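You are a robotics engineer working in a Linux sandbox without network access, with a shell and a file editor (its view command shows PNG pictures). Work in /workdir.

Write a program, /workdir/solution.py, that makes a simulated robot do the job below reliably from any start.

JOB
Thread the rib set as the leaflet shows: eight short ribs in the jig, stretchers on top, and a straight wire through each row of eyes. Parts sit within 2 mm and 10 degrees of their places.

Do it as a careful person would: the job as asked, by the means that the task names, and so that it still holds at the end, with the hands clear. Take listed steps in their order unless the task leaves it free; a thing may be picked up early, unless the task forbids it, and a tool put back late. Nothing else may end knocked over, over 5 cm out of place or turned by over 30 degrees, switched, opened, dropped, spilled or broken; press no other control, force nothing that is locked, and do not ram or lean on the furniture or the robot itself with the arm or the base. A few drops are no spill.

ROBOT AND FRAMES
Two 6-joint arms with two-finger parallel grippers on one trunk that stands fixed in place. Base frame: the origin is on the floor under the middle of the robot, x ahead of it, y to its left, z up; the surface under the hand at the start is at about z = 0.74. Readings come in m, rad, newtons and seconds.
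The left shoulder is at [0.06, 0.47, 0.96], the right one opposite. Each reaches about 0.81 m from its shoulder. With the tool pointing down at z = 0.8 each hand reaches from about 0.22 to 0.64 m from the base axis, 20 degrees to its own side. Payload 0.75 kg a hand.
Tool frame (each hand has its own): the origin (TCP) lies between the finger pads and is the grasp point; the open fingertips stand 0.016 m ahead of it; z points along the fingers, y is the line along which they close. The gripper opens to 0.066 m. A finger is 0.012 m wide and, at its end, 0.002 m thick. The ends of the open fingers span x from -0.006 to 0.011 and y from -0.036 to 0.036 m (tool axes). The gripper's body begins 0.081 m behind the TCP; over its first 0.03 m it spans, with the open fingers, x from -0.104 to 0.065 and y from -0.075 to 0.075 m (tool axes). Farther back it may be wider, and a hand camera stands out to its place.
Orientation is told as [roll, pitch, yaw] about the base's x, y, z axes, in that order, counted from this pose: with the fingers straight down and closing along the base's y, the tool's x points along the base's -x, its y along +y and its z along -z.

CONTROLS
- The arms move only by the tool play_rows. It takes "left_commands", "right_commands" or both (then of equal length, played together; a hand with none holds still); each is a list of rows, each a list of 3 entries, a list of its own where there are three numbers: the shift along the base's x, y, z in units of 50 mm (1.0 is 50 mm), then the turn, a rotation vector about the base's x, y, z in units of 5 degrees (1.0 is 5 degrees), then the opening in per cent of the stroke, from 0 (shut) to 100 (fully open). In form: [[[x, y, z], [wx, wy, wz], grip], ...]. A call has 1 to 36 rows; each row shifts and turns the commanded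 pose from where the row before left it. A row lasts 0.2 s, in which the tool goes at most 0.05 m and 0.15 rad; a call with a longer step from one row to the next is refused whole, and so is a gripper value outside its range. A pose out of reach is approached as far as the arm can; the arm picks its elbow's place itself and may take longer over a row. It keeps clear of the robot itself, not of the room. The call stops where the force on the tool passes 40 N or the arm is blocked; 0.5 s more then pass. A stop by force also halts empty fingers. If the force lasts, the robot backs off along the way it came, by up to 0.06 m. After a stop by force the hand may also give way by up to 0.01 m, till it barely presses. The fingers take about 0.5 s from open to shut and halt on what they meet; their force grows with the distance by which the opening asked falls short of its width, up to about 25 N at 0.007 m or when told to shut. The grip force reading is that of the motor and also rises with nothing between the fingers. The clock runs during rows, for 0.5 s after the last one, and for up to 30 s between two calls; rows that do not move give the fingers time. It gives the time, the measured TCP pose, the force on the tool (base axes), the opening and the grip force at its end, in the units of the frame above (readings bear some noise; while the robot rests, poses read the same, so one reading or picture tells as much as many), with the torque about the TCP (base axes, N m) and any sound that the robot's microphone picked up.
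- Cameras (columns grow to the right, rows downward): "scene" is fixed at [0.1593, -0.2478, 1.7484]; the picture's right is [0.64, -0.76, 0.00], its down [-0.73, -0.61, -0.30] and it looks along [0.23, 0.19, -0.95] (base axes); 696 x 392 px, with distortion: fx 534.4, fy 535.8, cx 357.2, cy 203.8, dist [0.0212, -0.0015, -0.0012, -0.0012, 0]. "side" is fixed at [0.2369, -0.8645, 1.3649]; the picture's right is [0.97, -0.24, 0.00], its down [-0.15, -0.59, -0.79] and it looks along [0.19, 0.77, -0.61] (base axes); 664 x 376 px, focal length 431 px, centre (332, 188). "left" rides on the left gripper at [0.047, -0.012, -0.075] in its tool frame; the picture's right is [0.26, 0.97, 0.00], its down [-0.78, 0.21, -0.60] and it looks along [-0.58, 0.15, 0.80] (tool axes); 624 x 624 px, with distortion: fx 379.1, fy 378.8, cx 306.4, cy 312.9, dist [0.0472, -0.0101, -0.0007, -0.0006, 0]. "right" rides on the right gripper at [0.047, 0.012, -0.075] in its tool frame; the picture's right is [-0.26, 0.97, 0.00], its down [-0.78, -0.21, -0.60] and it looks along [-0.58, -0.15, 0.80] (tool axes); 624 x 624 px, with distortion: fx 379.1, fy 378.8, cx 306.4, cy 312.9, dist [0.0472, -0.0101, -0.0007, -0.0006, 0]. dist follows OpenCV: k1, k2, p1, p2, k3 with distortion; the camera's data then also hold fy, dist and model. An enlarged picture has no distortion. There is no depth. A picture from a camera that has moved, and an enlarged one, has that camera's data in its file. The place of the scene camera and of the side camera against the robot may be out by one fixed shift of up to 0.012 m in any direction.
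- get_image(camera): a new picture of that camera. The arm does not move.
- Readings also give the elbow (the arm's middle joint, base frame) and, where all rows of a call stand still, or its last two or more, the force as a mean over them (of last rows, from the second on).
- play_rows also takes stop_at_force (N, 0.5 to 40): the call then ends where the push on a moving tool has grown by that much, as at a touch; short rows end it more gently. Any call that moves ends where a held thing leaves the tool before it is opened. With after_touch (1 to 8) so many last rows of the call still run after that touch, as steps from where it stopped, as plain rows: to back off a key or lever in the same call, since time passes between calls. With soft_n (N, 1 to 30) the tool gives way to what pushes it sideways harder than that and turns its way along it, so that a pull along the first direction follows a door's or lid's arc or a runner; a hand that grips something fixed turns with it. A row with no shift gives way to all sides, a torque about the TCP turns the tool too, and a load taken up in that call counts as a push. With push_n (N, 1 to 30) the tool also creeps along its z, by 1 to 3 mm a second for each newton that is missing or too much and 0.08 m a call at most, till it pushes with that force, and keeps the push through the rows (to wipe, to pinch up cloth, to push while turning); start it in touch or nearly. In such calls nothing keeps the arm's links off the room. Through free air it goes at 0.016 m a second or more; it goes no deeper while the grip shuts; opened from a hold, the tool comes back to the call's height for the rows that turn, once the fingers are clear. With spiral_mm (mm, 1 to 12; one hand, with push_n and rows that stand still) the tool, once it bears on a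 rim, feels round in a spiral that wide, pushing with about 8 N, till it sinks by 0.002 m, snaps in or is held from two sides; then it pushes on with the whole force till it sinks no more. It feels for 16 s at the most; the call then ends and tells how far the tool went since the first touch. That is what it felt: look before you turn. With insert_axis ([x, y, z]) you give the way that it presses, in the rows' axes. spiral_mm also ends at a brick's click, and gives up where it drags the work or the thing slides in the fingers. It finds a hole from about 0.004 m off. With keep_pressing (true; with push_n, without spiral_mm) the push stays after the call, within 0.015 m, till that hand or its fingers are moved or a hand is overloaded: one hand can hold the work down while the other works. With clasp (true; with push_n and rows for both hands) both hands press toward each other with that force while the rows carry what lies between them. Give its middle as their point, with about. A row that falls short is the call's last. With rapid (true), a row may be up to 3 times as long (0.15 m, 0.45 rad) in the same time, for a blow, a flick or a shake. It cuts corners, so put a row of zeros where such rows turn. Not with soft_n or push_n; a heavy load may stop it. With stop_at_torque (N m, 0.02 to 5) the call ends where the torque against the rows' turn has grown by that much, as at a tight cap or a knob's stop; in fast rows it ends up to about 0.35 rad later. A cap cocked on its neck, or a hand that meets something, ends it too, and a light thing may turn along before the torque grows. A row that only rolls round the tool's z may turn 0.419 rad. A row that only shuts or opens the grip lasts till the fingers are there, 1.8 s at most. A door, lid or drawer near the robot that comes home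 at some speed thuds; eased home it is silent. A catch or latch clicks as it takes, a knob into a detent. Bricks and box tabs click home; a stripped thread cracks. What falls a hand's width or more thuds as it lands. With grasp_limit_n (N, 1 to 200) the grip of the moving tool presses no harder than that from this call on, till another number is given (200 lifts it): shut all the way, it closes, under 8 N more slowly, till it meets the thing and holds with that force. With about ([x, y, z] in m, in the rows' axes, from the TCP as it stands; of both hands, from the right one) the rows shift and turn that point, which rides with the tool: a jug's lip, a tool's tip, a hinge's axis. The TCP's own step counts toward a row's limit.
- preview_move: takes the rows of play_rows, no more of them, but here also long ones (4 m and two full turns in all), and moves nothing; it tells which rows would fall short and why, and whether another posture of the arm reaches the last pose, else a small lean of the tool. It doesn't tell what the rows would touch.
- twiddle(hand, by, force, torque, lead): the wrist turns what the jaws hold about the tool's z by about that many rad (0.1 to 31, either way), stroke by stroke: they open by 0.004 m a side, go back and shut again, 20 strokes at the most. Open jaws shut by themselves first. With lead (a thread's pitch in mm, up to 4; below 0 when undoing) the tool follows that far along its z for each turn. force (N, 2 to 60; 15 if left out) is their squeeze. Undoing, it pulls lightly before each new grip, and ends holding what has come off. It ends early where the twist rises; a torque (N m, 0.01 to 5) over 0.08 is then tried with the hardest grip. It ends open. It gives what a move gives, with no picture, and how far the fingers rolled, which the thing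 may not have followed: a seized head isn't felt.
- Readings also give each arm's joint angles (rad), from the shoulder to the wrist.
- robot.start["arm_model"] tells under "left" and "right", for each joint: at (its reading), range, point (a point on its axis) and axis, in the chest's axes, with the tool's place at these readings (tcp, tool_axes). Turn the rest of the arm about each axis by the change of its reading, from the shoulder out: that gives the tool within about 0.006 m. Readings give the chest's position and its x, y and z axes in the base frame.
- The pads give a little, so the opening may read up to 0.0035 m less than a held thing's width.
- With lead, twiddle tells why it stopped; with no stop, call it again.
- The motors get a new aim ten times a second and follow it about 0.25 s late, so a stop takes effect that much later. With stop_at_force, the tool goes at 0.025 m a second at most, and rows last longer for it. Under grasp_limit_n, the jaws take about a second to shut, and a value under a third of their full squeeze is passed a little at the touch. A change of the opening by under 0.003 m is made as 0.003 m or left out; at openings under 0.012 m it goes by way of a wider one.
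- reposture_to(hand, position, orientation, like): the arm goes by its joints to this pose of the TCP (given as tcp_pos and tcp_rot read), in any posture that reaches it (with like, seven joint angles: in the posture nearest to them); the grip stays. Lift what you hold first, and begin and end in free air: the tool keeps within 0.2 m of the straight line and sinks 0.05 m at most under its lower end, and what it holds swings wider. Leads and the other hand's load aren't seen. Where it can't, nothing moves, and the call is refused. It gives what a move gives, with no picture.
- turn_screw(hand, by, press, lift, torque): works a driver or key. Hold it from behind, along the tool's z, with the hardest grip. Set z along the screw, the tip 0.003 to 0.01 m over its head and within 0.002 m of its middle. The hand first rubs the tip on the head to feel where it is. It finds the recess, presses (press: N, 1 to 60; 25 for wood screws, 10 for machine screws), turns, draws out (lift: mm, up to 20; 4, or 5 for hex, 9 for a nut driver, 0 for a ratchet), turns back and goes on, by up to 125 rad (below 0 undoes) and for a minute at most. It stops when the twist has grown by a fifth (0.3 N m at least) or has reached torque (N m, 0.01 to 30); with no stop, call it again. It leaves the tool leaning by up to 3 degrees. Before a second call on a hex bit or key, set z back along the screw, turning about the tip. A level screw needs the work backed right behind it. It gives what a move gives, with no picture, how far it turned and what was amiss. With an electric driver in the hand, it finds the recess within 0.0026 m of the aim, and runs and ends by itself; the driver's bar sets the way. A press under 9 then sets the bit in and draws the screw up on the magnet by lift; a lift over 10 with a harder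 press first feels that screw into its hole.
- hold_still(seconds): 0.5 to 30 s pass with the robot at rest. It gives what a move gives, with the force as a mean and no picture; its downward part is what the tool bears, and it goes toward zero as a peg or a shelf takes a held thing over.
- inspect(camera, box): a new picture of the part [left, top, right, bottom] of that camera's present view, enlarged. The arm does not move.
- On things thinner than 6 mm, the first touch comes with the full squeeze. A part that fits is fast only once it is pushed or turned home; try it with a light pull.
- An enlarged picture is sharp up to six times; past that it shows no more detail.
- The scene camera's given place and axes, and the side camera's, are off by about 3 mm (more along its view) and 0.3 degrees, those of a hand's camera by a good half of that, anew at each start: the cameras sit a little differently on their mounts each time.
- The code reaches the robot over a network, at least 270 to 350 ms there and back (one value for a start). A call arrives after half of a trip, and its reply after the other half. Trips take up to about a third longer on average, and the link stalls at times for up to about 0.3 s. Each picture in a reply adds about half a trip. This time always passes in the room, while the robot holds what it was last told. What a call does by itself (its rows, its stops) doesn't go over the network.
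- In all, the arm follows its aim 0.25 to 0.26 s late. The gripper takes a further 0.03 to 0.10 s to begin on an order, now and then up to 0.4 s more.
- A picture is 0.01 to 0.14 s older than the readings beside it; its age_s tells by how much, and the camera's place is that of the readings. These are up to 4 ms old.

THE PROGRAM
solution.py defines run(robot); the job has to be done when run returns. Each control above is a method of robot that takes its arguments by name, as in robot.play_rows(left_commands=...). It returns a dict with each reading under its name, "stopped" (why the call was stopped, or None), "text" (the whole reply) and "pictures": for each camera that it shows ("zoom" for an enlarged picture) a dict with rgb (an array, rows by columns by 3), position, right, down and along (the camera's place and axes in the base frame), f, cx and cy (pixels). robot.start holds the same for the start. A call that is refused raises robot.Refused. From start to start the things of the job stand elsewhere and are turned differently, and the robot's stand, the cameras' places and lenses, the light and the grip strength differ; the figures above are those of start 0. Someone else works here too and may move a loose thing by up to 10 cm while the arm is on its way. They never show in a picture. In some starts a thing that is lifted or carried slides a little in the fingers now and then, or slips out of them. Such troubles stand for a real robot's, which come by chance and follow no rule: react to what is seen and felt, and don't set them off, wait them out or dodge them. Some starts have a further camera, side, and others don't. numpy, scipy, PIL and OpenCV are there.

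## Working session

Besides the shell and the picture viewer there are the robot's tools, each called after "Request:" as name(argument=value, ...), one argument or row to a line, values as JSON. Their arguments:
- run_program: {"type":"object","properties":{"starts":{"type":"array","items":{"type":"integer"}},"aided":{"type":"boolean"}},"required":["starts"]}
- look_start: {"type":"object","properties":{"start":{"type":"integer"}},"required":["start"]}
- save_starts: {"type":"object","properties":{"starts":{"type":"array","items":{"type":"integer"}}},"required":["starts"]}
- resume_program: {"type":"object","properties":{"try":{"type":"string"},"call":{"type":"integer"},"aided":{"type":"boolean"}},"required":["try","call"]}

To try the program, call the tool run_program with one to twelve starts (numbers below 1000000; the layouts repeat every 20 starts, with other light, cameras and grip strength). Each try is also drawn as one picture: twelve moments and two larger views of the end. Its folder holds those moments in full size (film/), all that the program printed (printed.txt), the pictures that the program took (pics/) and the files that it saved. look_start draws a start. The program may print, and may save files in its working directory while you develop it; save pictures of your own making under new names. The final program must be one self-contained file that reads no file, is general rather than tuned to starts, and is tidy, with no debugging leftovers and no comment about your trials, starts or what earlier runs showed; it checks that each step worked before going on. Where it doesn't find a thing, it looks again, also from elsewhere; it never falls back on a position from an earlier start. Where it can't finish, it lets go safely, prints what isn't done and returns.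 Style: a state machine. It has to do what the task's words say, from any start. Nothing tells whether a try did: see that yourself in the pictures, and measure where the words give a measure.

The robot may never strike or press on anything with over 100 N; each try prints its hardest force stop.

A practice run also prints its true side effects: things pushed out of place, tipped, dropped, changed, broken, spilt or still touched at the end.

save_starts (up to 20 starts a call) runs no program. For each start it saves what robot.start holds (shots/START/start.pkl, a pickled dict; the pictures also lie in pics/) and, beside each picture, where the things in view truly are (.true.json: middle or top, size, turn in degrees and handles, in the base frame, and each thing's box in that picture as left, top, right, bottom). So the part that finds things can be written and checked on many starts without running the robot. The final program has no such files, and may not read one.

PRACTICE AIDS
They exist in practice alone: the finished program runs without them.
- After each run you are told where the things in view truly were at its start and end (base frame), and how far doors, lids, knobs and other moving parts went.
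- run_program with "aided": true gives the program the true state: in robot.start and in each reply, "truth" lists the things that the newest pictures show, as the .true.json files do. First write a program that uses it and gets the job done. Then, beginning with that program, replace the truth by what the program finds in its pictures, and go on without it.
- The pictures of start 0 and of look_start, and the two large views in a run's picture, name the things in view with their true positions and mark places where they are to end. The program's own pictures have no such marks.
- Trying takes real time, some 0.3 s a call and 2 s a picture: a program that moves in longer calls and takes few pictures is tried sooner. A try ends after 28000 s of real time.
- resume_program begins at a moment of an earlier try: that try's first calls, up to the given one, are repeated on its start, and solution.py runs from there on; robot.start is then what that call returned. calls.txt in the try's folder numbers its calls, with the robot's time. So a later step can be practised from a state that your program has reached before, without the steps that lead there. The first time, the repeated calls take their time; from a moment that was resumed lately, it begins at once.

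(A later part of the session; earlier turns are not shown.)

View /workdir/tmp/m1.png

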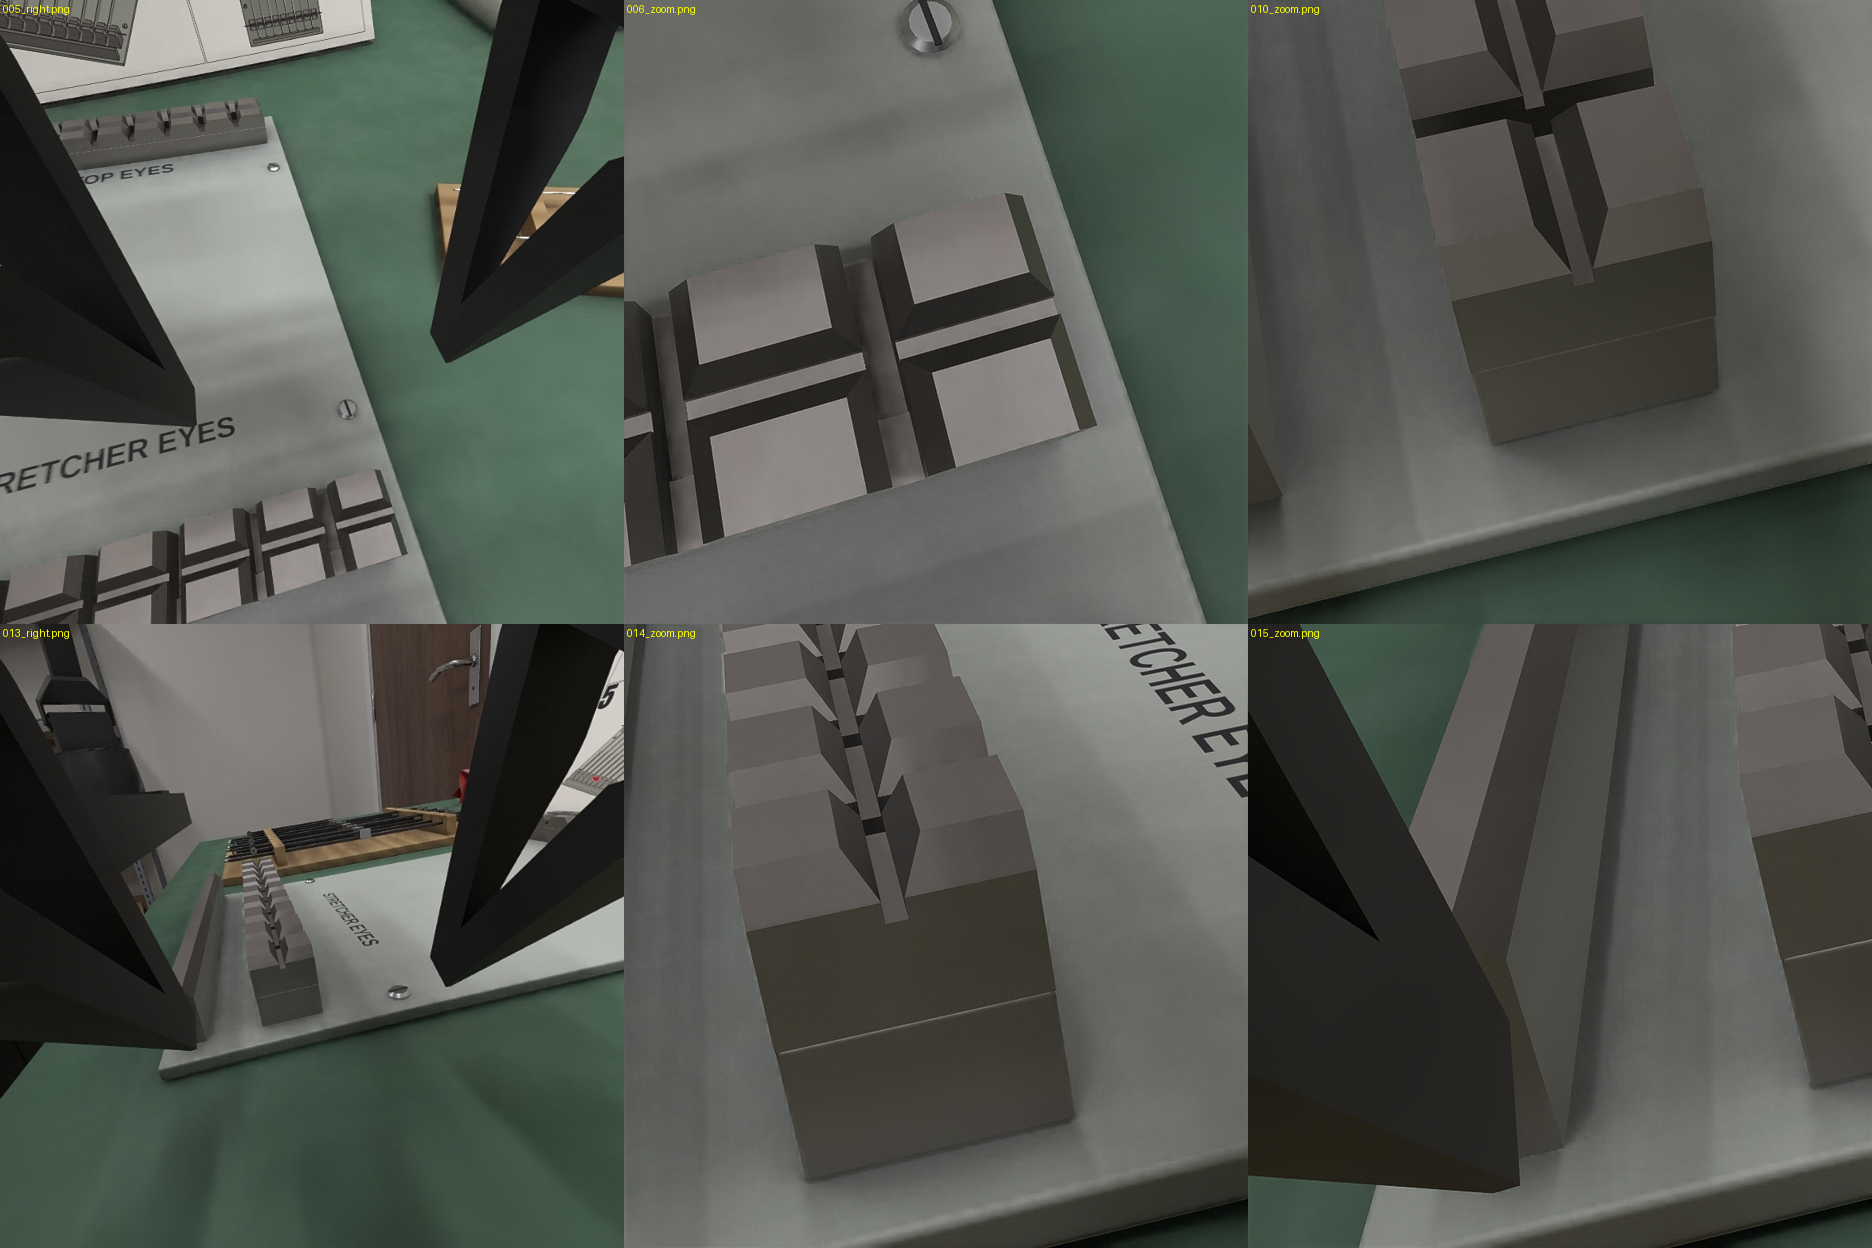

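View /workdir/tmp/m2.png

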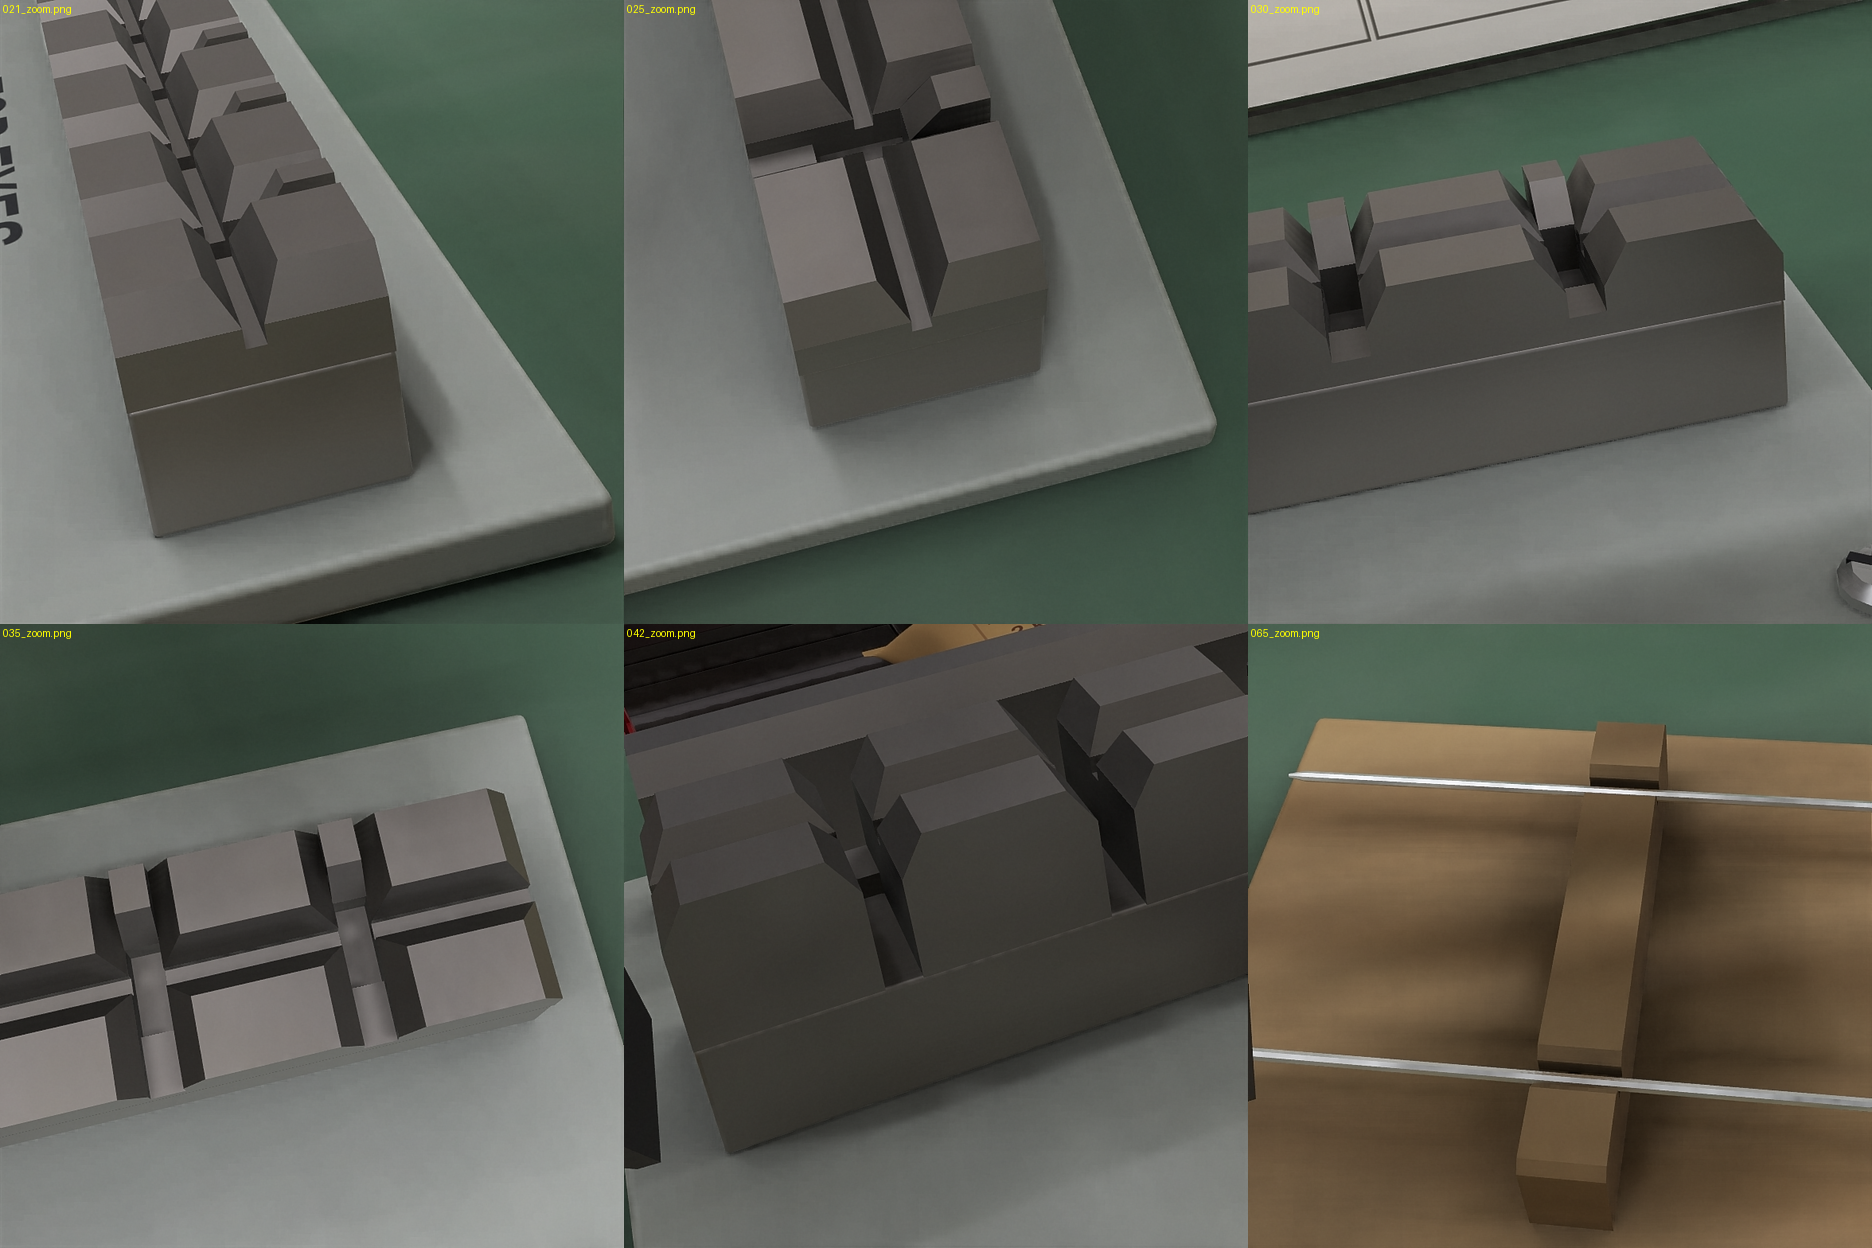

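View /workdir/tmp/m3.png

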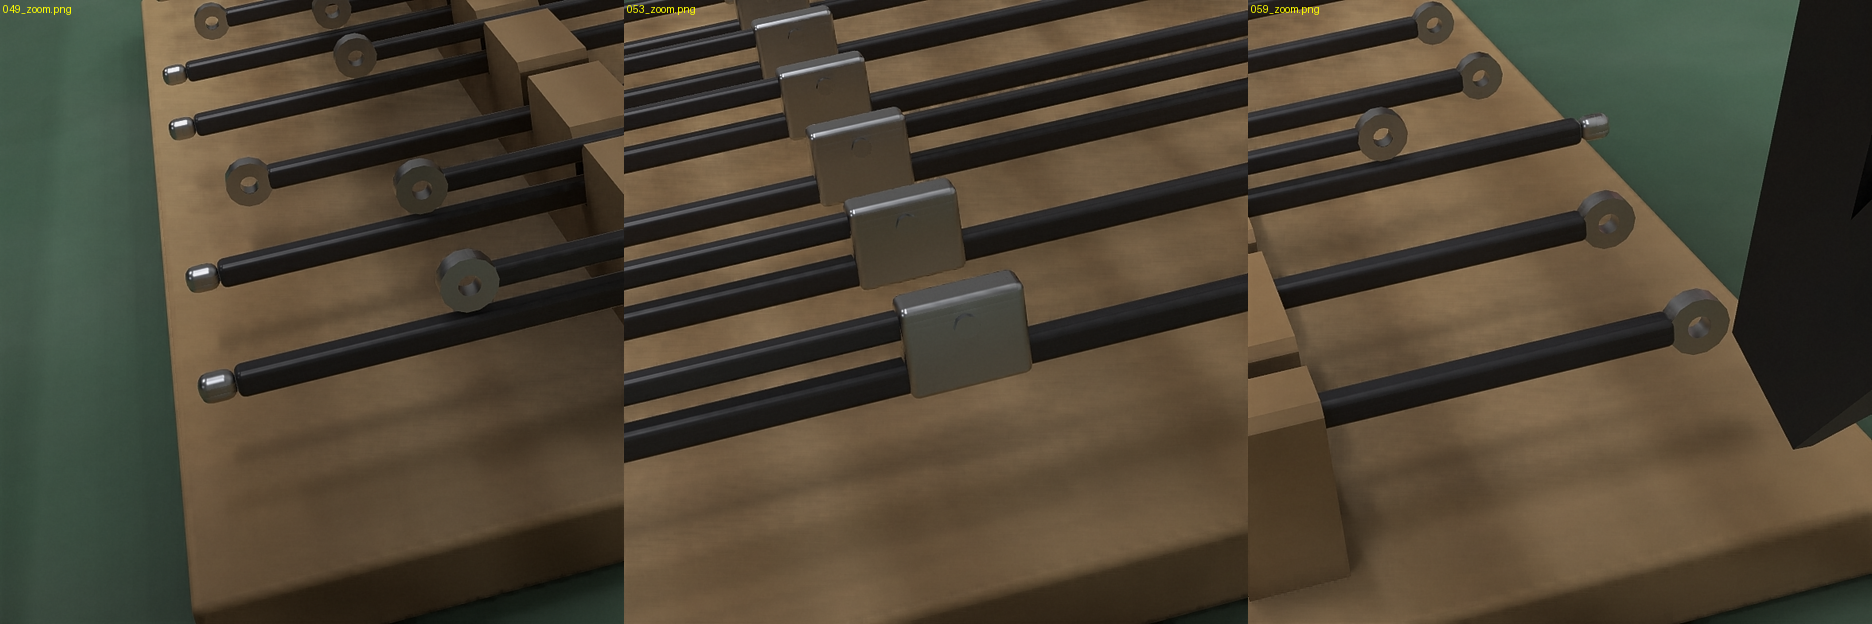

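```bash
cd /workdir; cat > vis0.py <<'EOF'
import numpy as np, cv2, json
from scipy.spatial.transform import Rotation as Rot
from scipy.spatial import ConvexHull
def T_of(R=None,p=(0,0,0)):
    T=np.eye(4); T[:3,:3]=np.eye(3) if R is None else R; T[:3,3]=p; return T
def inv(T): return T_of(T[:3,:3].T,-T[:3,:3].T@T[:3,3])
def app(T,P): return np.asarray(P,float)@T[:3,:3].T+T[:3,3]
def expT(x): return T_of(Rot.from_rotvec(x[3:6]).as_matrix(),x[:3])
def logT(T): return np.r_[T[:3,3],Rot.from_matrix(T[:3,:3]).as_rotvec()]
class View:
    def __init__(s,d):
        s.rgb=d['rgb']; s.f=d['f']; s.fy=d.get('fy',d['f']); s.cx=d['cx']; s.cy=d['cy']
        s.dist=np.array(d.get('dist',np.zeros(5)),float)
        U,_,V=np.linalg.svd(np.array([d['right'],d['down'],d['along']]).T)
        s.T=T_of(U@V,np.array(d['position'])*1000); s.h,s.w=s.rgb.shape[:2]
    def proj(s,P):
        x,y=P[...,0]/P[...,2],P[...,1]/P[...,2]; r=np.minimum(x*x+y*y,2.5); k1,k2,p1,p2,k3=s.dist
        g=1+r*(k1+r*(k2+r*k3))
        return np.stack([s.f*(x*g+2*p1*x*y+p2*(r+2*x*x))+s.cx,s.fy*(y*g+p1*(r+2*y*y)+2*p2*x*y)+s.cy],-1)
    def rays(s,uv):
        K=np.array([[s.f,0,s.cx],[0,s.fy,s.cy],[0,0,1]])
        n=cv2.undistortPoints(np.asarray(uv,float).reshape(-1,1,2),K,s.dist).reshape(-1,2)
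        return np.c_[n,np.ones(len(n))]
def load(path):
    d=json.load(open(path+'.json')); d['rgb']=cv2.imread(path+'.png')[:,:,::-1].copy(); return View(d)
EOF
cat > ba0.py <<'EOF'
from vis0 import *
from scipy.optimize import least_squares
P='runs/003_start0/pics/'
names=dict(xn=-110,W=24,L=198,zp=6,zb=16,zc=27,c=3,V=7,g=2,zg=26,pitch=22,s=3.4,xf=138,ztf=27,zcf=22,zgf=21,zbf=16,Wf=24,ce=3,zl=18,xl=-6,zlf=18,xlf=-5,xs0=3.5,xs1=7,zs0=21,zs1=27)
obs={}
def add(pic,ox,oy,lst):
    obs.setdefault(pic,[]).extend([(e,(623-(X-ox),623-(Y-oy))) for e,X,Y in lst])
add('014_zoom',624,624,[('xn-W/2,-L/2,zp',806,1182),('xn+W/2,-L/2,zp',1075,1118),('xn-W/2,-L/2,zb',780,1054),('xn+W/2,-L/2,zb',1056,992),('xn-W/2,-L/2,zc',747,933),('xn+W/2,-L/2,zc',1035,871),('xn-W/2,-L/2+ce,32',735,870),('xn+W/2,-L/2+ce,32',1024,810),('xn-V/2,-L/2+ce,32',841,849),('xn+V/2,-L/2+ce,32',920,831),('xn-g/2,-L/2,zg',885,923),('xn+g/2,-L/2,zg',908,919),('xn-V/2,-3.5*pitch-s/2-c,32',828,789),('xn+V/2,-3.5*pitch-s/2-c,32',904,773),('xn+W/2,-3.5*pitch-s/2-c,32',998,755),('xn+W/2,-2.5*pitch-s/2-c,32',961,677),('xn+V/2,-2.5*pitch-s/2-c,32',878,692)])
add('006_zoom',624,0,[('xn+W/2,-L/2+ce,32',1005,193),('xn+V/2,-L/2+ce,32',1029,272),('xn-V/2,-L/2+ce,32',1050,339),('xn-W/2,-L/2+ce,32',1079,431),('xn-W/2,-L/2,zc',1096,425),('xn+W/2,-L/2,zc',1022,196),('xn+W/2,-3.5*pitch-s/2-c,32',894,224),('xn+V/2,-3.5*pitch-s/2-c,32',914,304),('xn-V/2,-3.5*pitch-s/2-c,32',932,373),('xn-W/2,-3.5*pitch-s/2-c,32',956,467),('xn+W/2,-3.5*pitch+s/2+c,32',815,245),('xn+V/2,-3.5*pitch+s/2+c,32',832,328),('xn-V/2,-3.5*pitch+s/2+c,32',847,397),('xn-W/2,-3.5*pitch+s/2+c,32',867,493),('xn+W/2,-2.5*pitch-s/2-c,32',687,280),('xn+V/2,-2.5*pitch-s/2-c,32',699,364),('xn-V/2,-2.5*pitch-s/2-c,32',710,437),('xn+W/2,-3.5*pitch-s/2,zc',871,238),('xn+W/2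,-3.5*pitch+s/2,zc',838,246),('xn+g/2,-3.5*pitch-s/2,zg',896,341),('xn-g/2,-3.5*pitch-s/2,zg',900,360),('xn+g/2,-3.5*pitch+s/2,zg',862,352),('xn-g/2,-3.5*pitch+s/2,zg',865,370),('xn+xl,-3.5*pitch+s/2,zl',879,419),('xn+W/2,-3.5*pitch-s/2,zb',866,261)])
add('005_right',0,0,[('160,-105,zp',272,117),('xn+W/2,-L/2+ce,32',374,470),('xn-W/2,-L/2,zc',407,554),('xn+W/2,-3.5*pitch+s/2+c,32',309,488),('xn+W/2,-2.5*pitch+s/2+c,32',240,508),('xn+W/2,-1.5*pitch+s/2+c,32',167,531),('xf-Wf/2,-L/2,zp',267,142)])
add('013_right',0,624,[('-160,-105,zp',161,1068),('-160,-105,0',164,1081),('xn-W/2,-L/2,zp',264,1026),('xn+W/2,-L/2,zp',322,1012),('xn-W/2,-L/2,zc',250,970),('xn+W/2,-L/2,zc',314,957),('xn-W/2,L/2-ce,32',242,862),('xn+W/2,L/2-ce,32',270,857)])
add('021_zoom',0,0,[('xf-Wf/2,-L/2,zp',155,538),('xf+Wf/2,-L/2,zp',413,472),('xf-Wf/2,-L/2,zbf',130,415),('xf+Wf/2,-L/2,zbf',395,352),('xf-Wf/2,-L/2,zcf',115,357),('xf+Wf/2,-L/2,zcf',388,296),('xf+Wf/2,-L/2+ce,ztf',374,237),('xf-Wf/2,-L/2+ce,ztf',103,297),('xf+V/2,-L/2+ce,ztf',277,259),('xf-V/2,-L/2+ce,ztf',203,274),('xf-g/2,-L/2,zgf',246,349),('xf+g/2,-L/2,zgf',267,344),('xf+Wf/2,-3.5*pitch-s/2-c,ztf',341,183),('xf+V/2,-3.5*pitch-s/2-c,ztf',251,203),('xf-V/2,-3.5*pitch-s/2-c,ztf',181,218),('160,-105,zp',612,496),('160,-105,0',615,543)])
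add('025_zoom',624,0,[('xf-Wf/2,-L/2,zp',811,429),('xf+Wf/2,-L/2,zp',1040,371),('xf-Wf/2,-L/2,zcf',796,347),('xf+Wf/2,-L/2,zcf',1047,287),('xf+Wf/2,-L/2+ce,ztf',1040,240),('xf-Wf/2,-L/2+ce,ztf',783,302),('xf+V/2,-L/2+ce,ztf',948,263),('xf-V/2,-L/2+ce,ztf',876,281),('xf+Wf/2,-3.5*pitch-s/2-c,ztf',999,122),('xf+V/2,-3.5*pitch-s/2-c,ztf',912,141),('xf-V/2,-3.5*pitch-s/2-c,ztf',843,157),('xf-Wf/2,-3.5*pitch-s/2-c,ztf',753,177),('160,-105,zp',1216,424),('xf+Wf/2,-3.5*pitch+s/2,zs1',980,65),('xf+xs1,-3.5*pitch+s/2,zs1',931,76),('xf+xs1,-3.5*pitch-s/2,zs1',941,109),('xf+Wf/2,-3.5*pitch-s/2,zs1',990,98),('xf+xs0,-3.5*pitch+s/2,zs0',901,108),('xf+xlf,-3.5*pitch+s/2,zlf',813,146),('xf-Wf/2,-3.5*pitch+s/2,zlf',749,160)])
add('030_zoom',1248,0,[('xf-Wf/2,-L/2,zp',1788,404),('xf-Wf/2,-L/2,zbf',1783,301),('xf-Wf/2,-L/2,zcf',1784,255),('xf-Wf/2,-L/2+ce,ztf',1755,218),('xf+Wf/2,-L/2+ce,ztf',1697,139),('xf-Wf/2,-3.5*pitch-s/2-c,ztf',1626,241),('xf-Wf/2,-3.5*pitch+s/2+c,ztf',1535,259),('xf-Wf/2,-2.5*pitch-s/2-c,ztf',1386,286),('xf-V/2,-3.5*pitch-s/2-c,ztf',1610,208),('xf-V/2,-3.5*pitch+s/2+c,ztf',1521,225),('xf-V/2,-2.5*pitch-s/2-c,ztf',1379,251),('xf+Wf/2,-3.5*pitch+s/2+c,ztf',1498,171),('xf-Wf/2,-3.5*pitch-s/2,zlf',1606,311),('xf-Wf/2,-3.5*pitch+s/2,zlf',1570,318),('xf+xlf,-3.5*pitch+s/2,zlf',1563,290),('xf+xs0,-3.5*pitch+s/2,zs0',1540,229),('xf+xs0,-3.5*pitch-s/2,zs0',1574,223),('xf+xs1,-3.5*pitch+s/2,zs1',1528,183),('xf+Wf/2,-3.5*pitch+s/2,zs1',1522,166)])
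add('035_zoom',0,624,[('160,-105,zp',523,715),('xf+Wf/2,-L/2+ce,ztf',487,788),('xf-Wf/2,-L/2+ce,ztf',545,1001),('xf-Wf/2,-3.5*pitch-s/2-c,ztf',426,1028),('xf+Wf/2,-3.5*pitch-s/2-c,ztf',375,813),('xf+Wf/2,-2.5*pitch-s/2-c,ztf',165,860),('xf-Wf/2,-2.5*pitch-s/2-c,ztf',205,1078),('xf-V/2,-2.5*pitch-s/2-c,ztf',191,996),('xf+xs1,-3.5*pitch+s/2,zs1',327,867),('xf+xs0,-3.5*pitch+s/2,zs0',335,908),('xf+xlf,-3.5*pitch+s/2,zlf',353,987)])
add('042_zoom',624,624,[('xn+W/2,-L/2,zp',730,1154),('xn+W/2,-L/2,zb',695,1053),('xn+W/2,-L/2+ce,32',680,905),('xn+W/2,-3.5*pitch-s/2-c,32',835,861),('xn+W/2,-3.5*pitch+s/2+c,32',921,833),('xn+W/2,-2.5*pitch-s/2-c,32',1064,791),('xn+W/2,-2.5*pitch+s/2+c,32',1153,764),('xn+W/2,-3.5*pitch-s/2,zb',886,987),('xn+W/2,-3.5*pitch+s/2,zb',922,975),('xn+W/2,-2.5*pitch+s/2,zb',1146,903),('xn+V/2,-3.5*pitch+s/2+c,32',903,795),('xn+V/2,-3.5*pitch-s/2-c,32',809,822),('xn-W/2,-3.5*pitch+s/2+c,32',868,736),('xn+W/2,-3.5*pitch+s/2,zc',905,879)])
obs['000_right']=[('-160,-105,zp',(157.5,31)),('160,-105,zp',(271,346)),('160,105,zp',(446,317)),('xn-W/2,-L/2,zc',(177.5,80)),('xn+W/2,-L/2,zc',(188.5,111.5)),('xf-Wf/2,-L/2,zp',(270.5,324)),('xf+Wf/2,-L/2+ce,ztf',(276,349))]
Tj=T_of(None,(410,-115,740))
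V={k:load(P+k) for k in obs}; keys=list(names)
def res(x):
    pr=dict(zip(keys,x)); out=[]
    for i,k in enumerate(obs):
        T=expT(x[len(keys)+6*i:][:6])@inv(V[k].T)@Tj
        X=np.array([eval(e,{},pr) for e,_ in obs[k]],float)
        out.append((V[k].proj(app(T,X))-np.array([u for _,u in obs[k]])).ravel())
    return np.concatenate(out)
x0=np.r_[[names[k] for k in keys],np.zeros(6*len(obs))]
r=least_squares(res,x0,loss='soft_l1',x_scale='jac')
print({k:round(v,2) for k,v in zip(keys,r.x)}); print(np.std(r.fun),np.abs(r.fun).max())
import pickle; out={}
for i,k in enumerate(obs):
    T=expT(r.x[len(keys)+6*i:][:6])@inv(V[k].T)@Tj; out[k]=T
    C=Tj@inv(T); print(k,np.round(C[:3,3]-V[k].T[:3,3],1),np.round(np.degrees(Rot.from_matrix(C[:3,:3]@V[k].T[:3,:3].T).as_rotvec()),2))
pickle.dump(out,open('tmp/poses0.pkl','wb'))
EOF
python3 ba0.py
```

```text
{'xn': np.float64(-115.05), 'W': np.float64(21.98), 'L': np.float64(192.39), 'zp': np.float64(5.46), 'zb': np.float64(17.43), 'zc': np.float64(27.95), 'c': np.float64(2.5), 'V': np.float64(6.2), 'g': np.float64(1.71), 'zg': np.float64(26.29), 'pitch': np.float64(22.06), 's': np.float64(3.57), 'xf': np.float64(135.19), 'ztf': np.float64(26.34), 'zcf': np.float64(22.2), 'zgf': np.float64(20.37), 'zbf': np.float64(17.05), 'Wf': np.float64(22.05), 'ce': np.float64(2.4), 'zl': np.float64(33.9), 'xl': np.float64(-5.68), 'zlf': np.float64(19.68), 'xlf': np.float64(-4.94), 'xs0': np.float64(3.32), 'xs1': np.float64(6.5), 'zs0': np.float64(22.6), 'zs1': np.float64(26.47)}
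1.280049361520896 9.561036024303405
014_zoom [4.5 1.9 0.8] [ 1.3  -0.72  1.18]
006_zoom [0.9 0.9 3. ] [0.5  1.52 1.1 ]
005_right [ 1.5 -4.2  9.8] [3.27 2.08 0.84]
013_right [4.1 0.3 1.1] [ 1.56 -0.42  0.93]
021_zoom [ 2.6 -3.1 -1.2] [ 2.12 -0.6   1.52]
025_zoom [ 0.4 -4.4  0.2] [1.62 0.83 1.71]
030_zoom [ 0.  -1.8 -0.5] [-0.22  0.23  0.55]
035_zoom [-1.8 -3.5  2.8] [1.63 0.98 2.06]
042_zoom [2.5 1.7 0.8] [1.75 1.05 1.24]
000_right [14.4  1.2 14. ] [0.98 3.61 1.31]
```

```bash
cd /workdir; cat > vis1.py <<'EOF'
from vis0 import *
class Shape:
    """Convex solids with their creases."""
    def __init__(s,solids):
        s.corners=[];s.planes=[];s.stuff=[];edges=[];owner=[];base=0
        for k,(pts,stuff) in enumerate(solids):
            pts=np.asarray(pts,float); hull=ConvexHull(pts); eq=hull.equations
            planes=[]
            for e in eq:
                if not any(np.abs(e-q).max()<1e-4 for q in planes): planes.append(e)
            planes=np.array(planes)
            on=np.abs(pts@planes[:,:3].T+planes[:,3])<1e-4
            for a in range(len(planes)):
                for b in range(a):
                    both=np.flatnonzero(on[:,a]&on[:,b])
                    if len(both)>=2:
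                        t=pts[both]@np.cross(planes[a,:3],planes[b,:3])
                        if np.ptp(t)>1e-6:
                            edges.append((base+both[t.argmin()],base+both[t.argmax()])); owner.append(k)
            s.corners.append(pts);s.planes.append(planes);s.stuff.append(stuff);base+=len(pts)
        s.points=np.concatenate(s.corners);s.edges=np.array(edges);s.owner=np.array(owner)
def block(x0,x1,y0,y1,z0,z1,lead=0,cut=(0,0,0,0)):
    a,b,c,d=cut
    ring=lambda x0,x1,y0,y1,z:[(x0,y0,z),(x1,y0,z),(x1,y1,z),(x0,y1,z)]
    pts=ring(x0,x1,y0,y1,z0)+ring(x0+a,x1-b,y0+c,y1-d,z1)
    return pts+ring(x0,x1,y0,y1,z1-lead) if lead else pts
def cast(scene,dirs):
    """nearest hit per ray: depth, normal (object's own axes), stuff"""
    n=len(dirs);depth=np.full(n,np.inf);normal=np.zeros((n,3));stuff=np.zeros(n,int)
    for shape,T in scene:
        eye=inv(T)[:3,3];d=dirs@T[:3,:3]
        for pts,planes,what in zip(shape.corners,shape.planes,shape.stuff):
            c=app(T,pts)
            if c[:,2].max()<=1: continue
            if c[:,2].min()>1:
                q=c[:,:2]/c[:,2:];lo=q.min(0);hi=q.max(0)
                idx=np.flatnonzero((dirs[:,0]>=lo[0])&(dirs[:,0]<=hi[0])&(dirs[:,1]>=lo[1])&(dirs[:,1]<=hi[1]))
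                if not len(idx): continue
            else: idx=np.arange(n)
            slope=d[idx]@planes[:,:3].T;slope[slope==0]=1e-12
            t=-(planes[:,:3]@eye+planes[:,3])/slope
            enter=np.where(slope<0,t,-np.inf);k=enter.argmax(1);t0=enter.max(1)
            hit=(t0<np.where(slope>0,t,np.inf).min(1))&(t0>0)&(t0<depth[idx])
            idx=idx[hit];depth[idx]=t0[hit];normal[idx]=planes[k[hit],:3];stuff[idx]=what
    return depth,normal,stuff
def samples(view,shape,T,others=(),gap=7,clear=1.8):
    A=app(T,shape.points[shape.edges[:,0]]);B=app(T,shape.points[shape.edges[:,1]])
    lo=np.zeros(len(A));hi=np.ones(len(A))
    l,r,u,d=(4-view.cx)/view.f,(view.w-5-view.cx)/view.f,(4-view.cy)/view.fy,(view.h-5-view.cy)/view.fy
    for pl,off in (((0,0,1),-15),((1,0,-l),0),((-1,0,r),0),((0,1,-u),0),((0,-1,d),0)):
        a=A@pl+off;b=B@pl+off;t=a/np.where(a==b,1e-9,a-b)
        lo=np.where((a<0)&(b>=0),np.maximum(lo,t),lo);hi=np.where((b<0)&(a>=0),np.minimum(hi,t),hi);hi[(a<0)&(b<0)]=-1
    e=np.flatnonzero(hi>lo);A,B,lo,hi=A[e],B[e],lo[e],hi[e]
    a=A+(B-A)*lo[:,None];b=A+(B-A)*hi[:,None]
    span=(b[:,:2]/b[:,2:]-a[:,:2]/a[:,2:])*view.f;length=np.linalg.norm(span,axis=1)
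    count=np.where(length>5,np.maximum(1,np.floor(length/gap)),0).astype(int)
    i=np.repeat(np.arange(len(e)),count)
    s=(np.arange(len(i))-np.repeat(np.cumsum(count)-count,count)+.5)/count[i]
    s=s*a[i,2]/(s*a[i,2]+(1-s)*b[i,2]);frac=lo[i]+(hi-lo)[i]*s
    P=A[i]+(B-A)[i]*frac[:,None];tan=span[i]/length[i,None];nrm=np.c_[-tan[:,1],tan[:,0]]
    ray=P/P[:,2:];side=np.c_[nrm,np.zeros(len(P))]/view.f
    dep,nor,stuff=cast([(shape,T),*others],np.concatenate([ray+side*o for o in (-clear,-.05,.05,clear)]))
    dep=dep.reshape(4,-1);nor=nor.reshape(4,-1,3);stuff=stuff.reshape(4,-1)
    same=lambda p,q:(stuff[p]==stuff[q])&(np.abs(nor[p]-nor[q]).sum(1)<.3)
    keep=(np.abs(np.minimum(dep[1],dep[2])-P[:,2])<.4)&~same(1,2)&same(0,1)&same(2,3)
    uv=view.proj(P);keep&=(uv>3).all(1)&(uv[:,0]<view.w-4)&(uv[:,1]<view.h-4)
    return dict(edge=e[i][keep],frac=frac[keep],X=app(inv(T),P[keep]),uv=uv[keep],n=nrm[keep],stuff=stuff[1:3,keep].T,nor=nor[1:3,keep])
def peaks(view,uv,n,reach,top=4):
    if not hasattr(view,'tone'): view.tone=np.log(cv2.GaussianBlur(view.rgb.astype(np.float32),(0,0),.7)+25)
    o=np.arange(-reach-2,reach+3,dtype=np.float32);t=np.c_[n[:,1],-n[:,0]];prof=0
    for k in (-2,0,2):
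        q=(uv+k*t)[:,None]+o[None,:,None]*n[:,None];q=q.astype(np.float32)
        prof=prof+cv2.remap(view.tone,q[...,0],q[...,1],cv2.INTER_LINEAR,borderMode=cv2.BORDER_REPLICATE)/3
    diff=prof[:,2:]-prof[:,:-2];g=np.linalg.norm(diff,axis=2)/1.73
    mid=g[:,1:-1];is_peak=(mid>g[:,:-2])&(mid>=g[:,2:])
    strength=np.where(is_peak,mid,0);order=np.argsort(-strength,1)[:,:top];rows=np.arange(len(uv))[:,None]
    a,b,c=g[rows,order],g[rows,order+1],g[rows,order+2]
    at=order-reach+np.clip(.5*(a-c)/np.minimum(a-2*b+c,-1e-6),-.5,.5)
    return at,strength[rows,order],diff[rows,order+1].sum(2)
def jac(view,P,n):
    g=np.c_[n[:,0],n[:,1],-(n[:,0]*P[:,0]+n[:,1]*P[:,1])/P[:,2]]*(view.f/P[:,2:])
    return np.c_[g,np.cross(P,g)]
def fit(view,shape,T,others=(),reaches=(12,6,3),info=None):
    T0=T
    if info is None: info=np.diag(1/np.r_[[20]*3,[.1]*3]**2)
    for reach in reaches:
        S=samples(view,shape,T,others);at,st,_=peaks(view,S['uv'],S['n'],reach)
        good=np.clip((st-.025)/.06,0,1)
        for scale in np.array([.7,.5,.35,.25,.18,.18])*reach:
            P=app(T,S['X']);r=at-((view.proj(P)-S['uv'])*S['n']).sum(1)[:,None]
            w=good/(1+(r/scale)**2)**2;k=w.argmax(1);rows=np.arange(len(k));r=r[rows,k];w=w[rows,k]
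            J=jac(view,P,S['n']);H=J.T@(J*w[:,None])*.1+info
            T=expT(np.linalg.solve(H,J.T@(w*r)*.1-info@logT(T@inv(T0))))@T
    S.update(r=r,w=w,hit=S['uv']+at[rows,k][:,None]*S['n'])
    return T,S
def draw(view,S,k=2):
    im=cv2.resize(view.rgb,None,fx=k,fy=k,interpolation=cv2.INTER_CUBIC)
    im=np.clip(255*(im/255.)**.7,0,255).astype(np.uint8)
    for S in S if isinstance(S,list) else [S]:
        w=S.get('w',np.ones(len(S['uv'])))
        for (u,v),ww in zip(S['uv'],w): cv2.circle(im,(int((u+.5)*k*16-8),int((v+.5)*k*16-8)),20,(0,255,0) if ww>.3 else (255,0,0),-1,cv2.LINE_AA,4)
    return im
def save(name,ims,cols=2):
    h=max(i.shape[0] for i in ims);w=max(i.shape[1] for i in ims);rows=-(-len(ims)//cols)
    m=np.zeros((rows*h,cols*w,3),np.uint8)
    for k,i in enumerate(ims): m[k//cols*h:k//cols*h+i.shape[0],k%cols*w:k%cols*w+i.shape[1]]=i
    cv2.imwrite(name,m[:,:,::-1])
EOF
cat > ba1.py <<'EOF'
from vis1 import *
import pickle,time
from scipy.optimize import least_squares
P='runs/003_start0/pics/'
pr=dict(xn=-115,W=22,L=192.4,zp=5.5,zb=17.4,lead=4,c=2.4,cv=2.3,g=1.7,dg=5.7,pitch=22,s=3.6,xf=135,ztf=26.3,zl=19.7,xl=-5,xs0=3.3,xs1=6.5,zs0=22.6,zs1=26.4,bx0=-156,bx1=-147,bc=3,bz=26.4,blead=5,bL=192,xln=-5,zln=19.7,bev=.7)
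def jig(xn,W,L,zp,zb,lead,c,cv,g,dg,pitch,s,xf,ztf,zl,xl,xs0,xs1,zs0,zs1,bx0,bx1,bc,bz,blead,bL,xln,zln,bev):
    S=[(block(-160,160,-105,105,0,zp,bev,(bev,)*4),1)]
    ys=(np.arange(8)-3.5)*pitch
    lo=np.r_[-L/2,ys+s/2];hi=np.r_[ys-s/2,L/2]
    for x,zt in ((xn,32),(xf,ztf)):
        S.append((block(x-W/2,x+W/2,-L/2,L/2,zp,zb),2))
        for a,b in zip(lo,hi):
            S+= [(block(x-W/2,x-g/2,a,b,zb,zt,lead,(0,cv,c,c)),2),(block(x+g/2,x+W/2,a,b,zb,zt,lead,(cv,0,c,c)),2),(block(x-g/2,x+g/2,a,b,zb,zt-dg),2)]
    for y in ys:
        S+=[(block(xf-W/2,xf+xl,y-s/2,y+s/2,zb,zl),2),(block(xn-W/2,xn+xln,y-s/2,y+s/2,zb,zln),2),(block(xf+xs0,xf+W/2,y-s/2,y+s/2,zb,zs1,zs1-zs0,(xs1-xs0,0,0,0)),2)]
    S.append((block(bx0,bx1,-bL/2,bL/2,zp,bz,blead,(0,bc,0,0)),2))
    return S
if __name__=='__main__':
    poses=pickle.load(open('tmp/poses0.pkl','rb'))
    for a,b in (('015_zoom','014_zoom'),('020_right','021_zoom'),('024_right','025_zoom'),('029_right','030_zoom'),('034_right','035_zoom'),('041_right','042_zoom'),('013_right','014_zoom'),('005_right','006_zoom')): poses[a]=poses[b]
    V={k:load(P+k) for k in poses}
    Tj=T_of(None,(410,-115,740))
    for a,b in (('002_right','006_zoom'),('003_zoom','006_zoom')):
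        V[a]=load(P+a); poses[a]=poses[b]@inv(Tj)@V[b].T@inv(V[a].T)@Tj
    sh=Shape(jig(**pr));ims=[]
    for k in ['000_right','002_right','013_right','015_zoom','041_right','042_zoom']:
        t=time.time();T,S=fit(V[k],sh,poses[k]);print(k,len(S['w']),S['w'].mean(),time.time()-t);poses[k]=T
        ims.append(draw(V[k],S,1))
    save('tmp/m1.png',ims,3); pickle.dump(poses,open('tmp/poses1.pkl','wb'))
EOF
python3 ba1.py
```

```text
000_right 382 0.47711304828401807 0.05041360855102539
002_right 553 0.6505449425404789 0.048441410064697266
013_right 506 0.28330282245757044 0.039910078048706055
015_zoom 659 0.16703556030318348 0.03448367118835449
041_right 551 0.39232609995844425 0.041532278060913086
042_zoom 886 0.38217192769690933 0.053594350814819336
```

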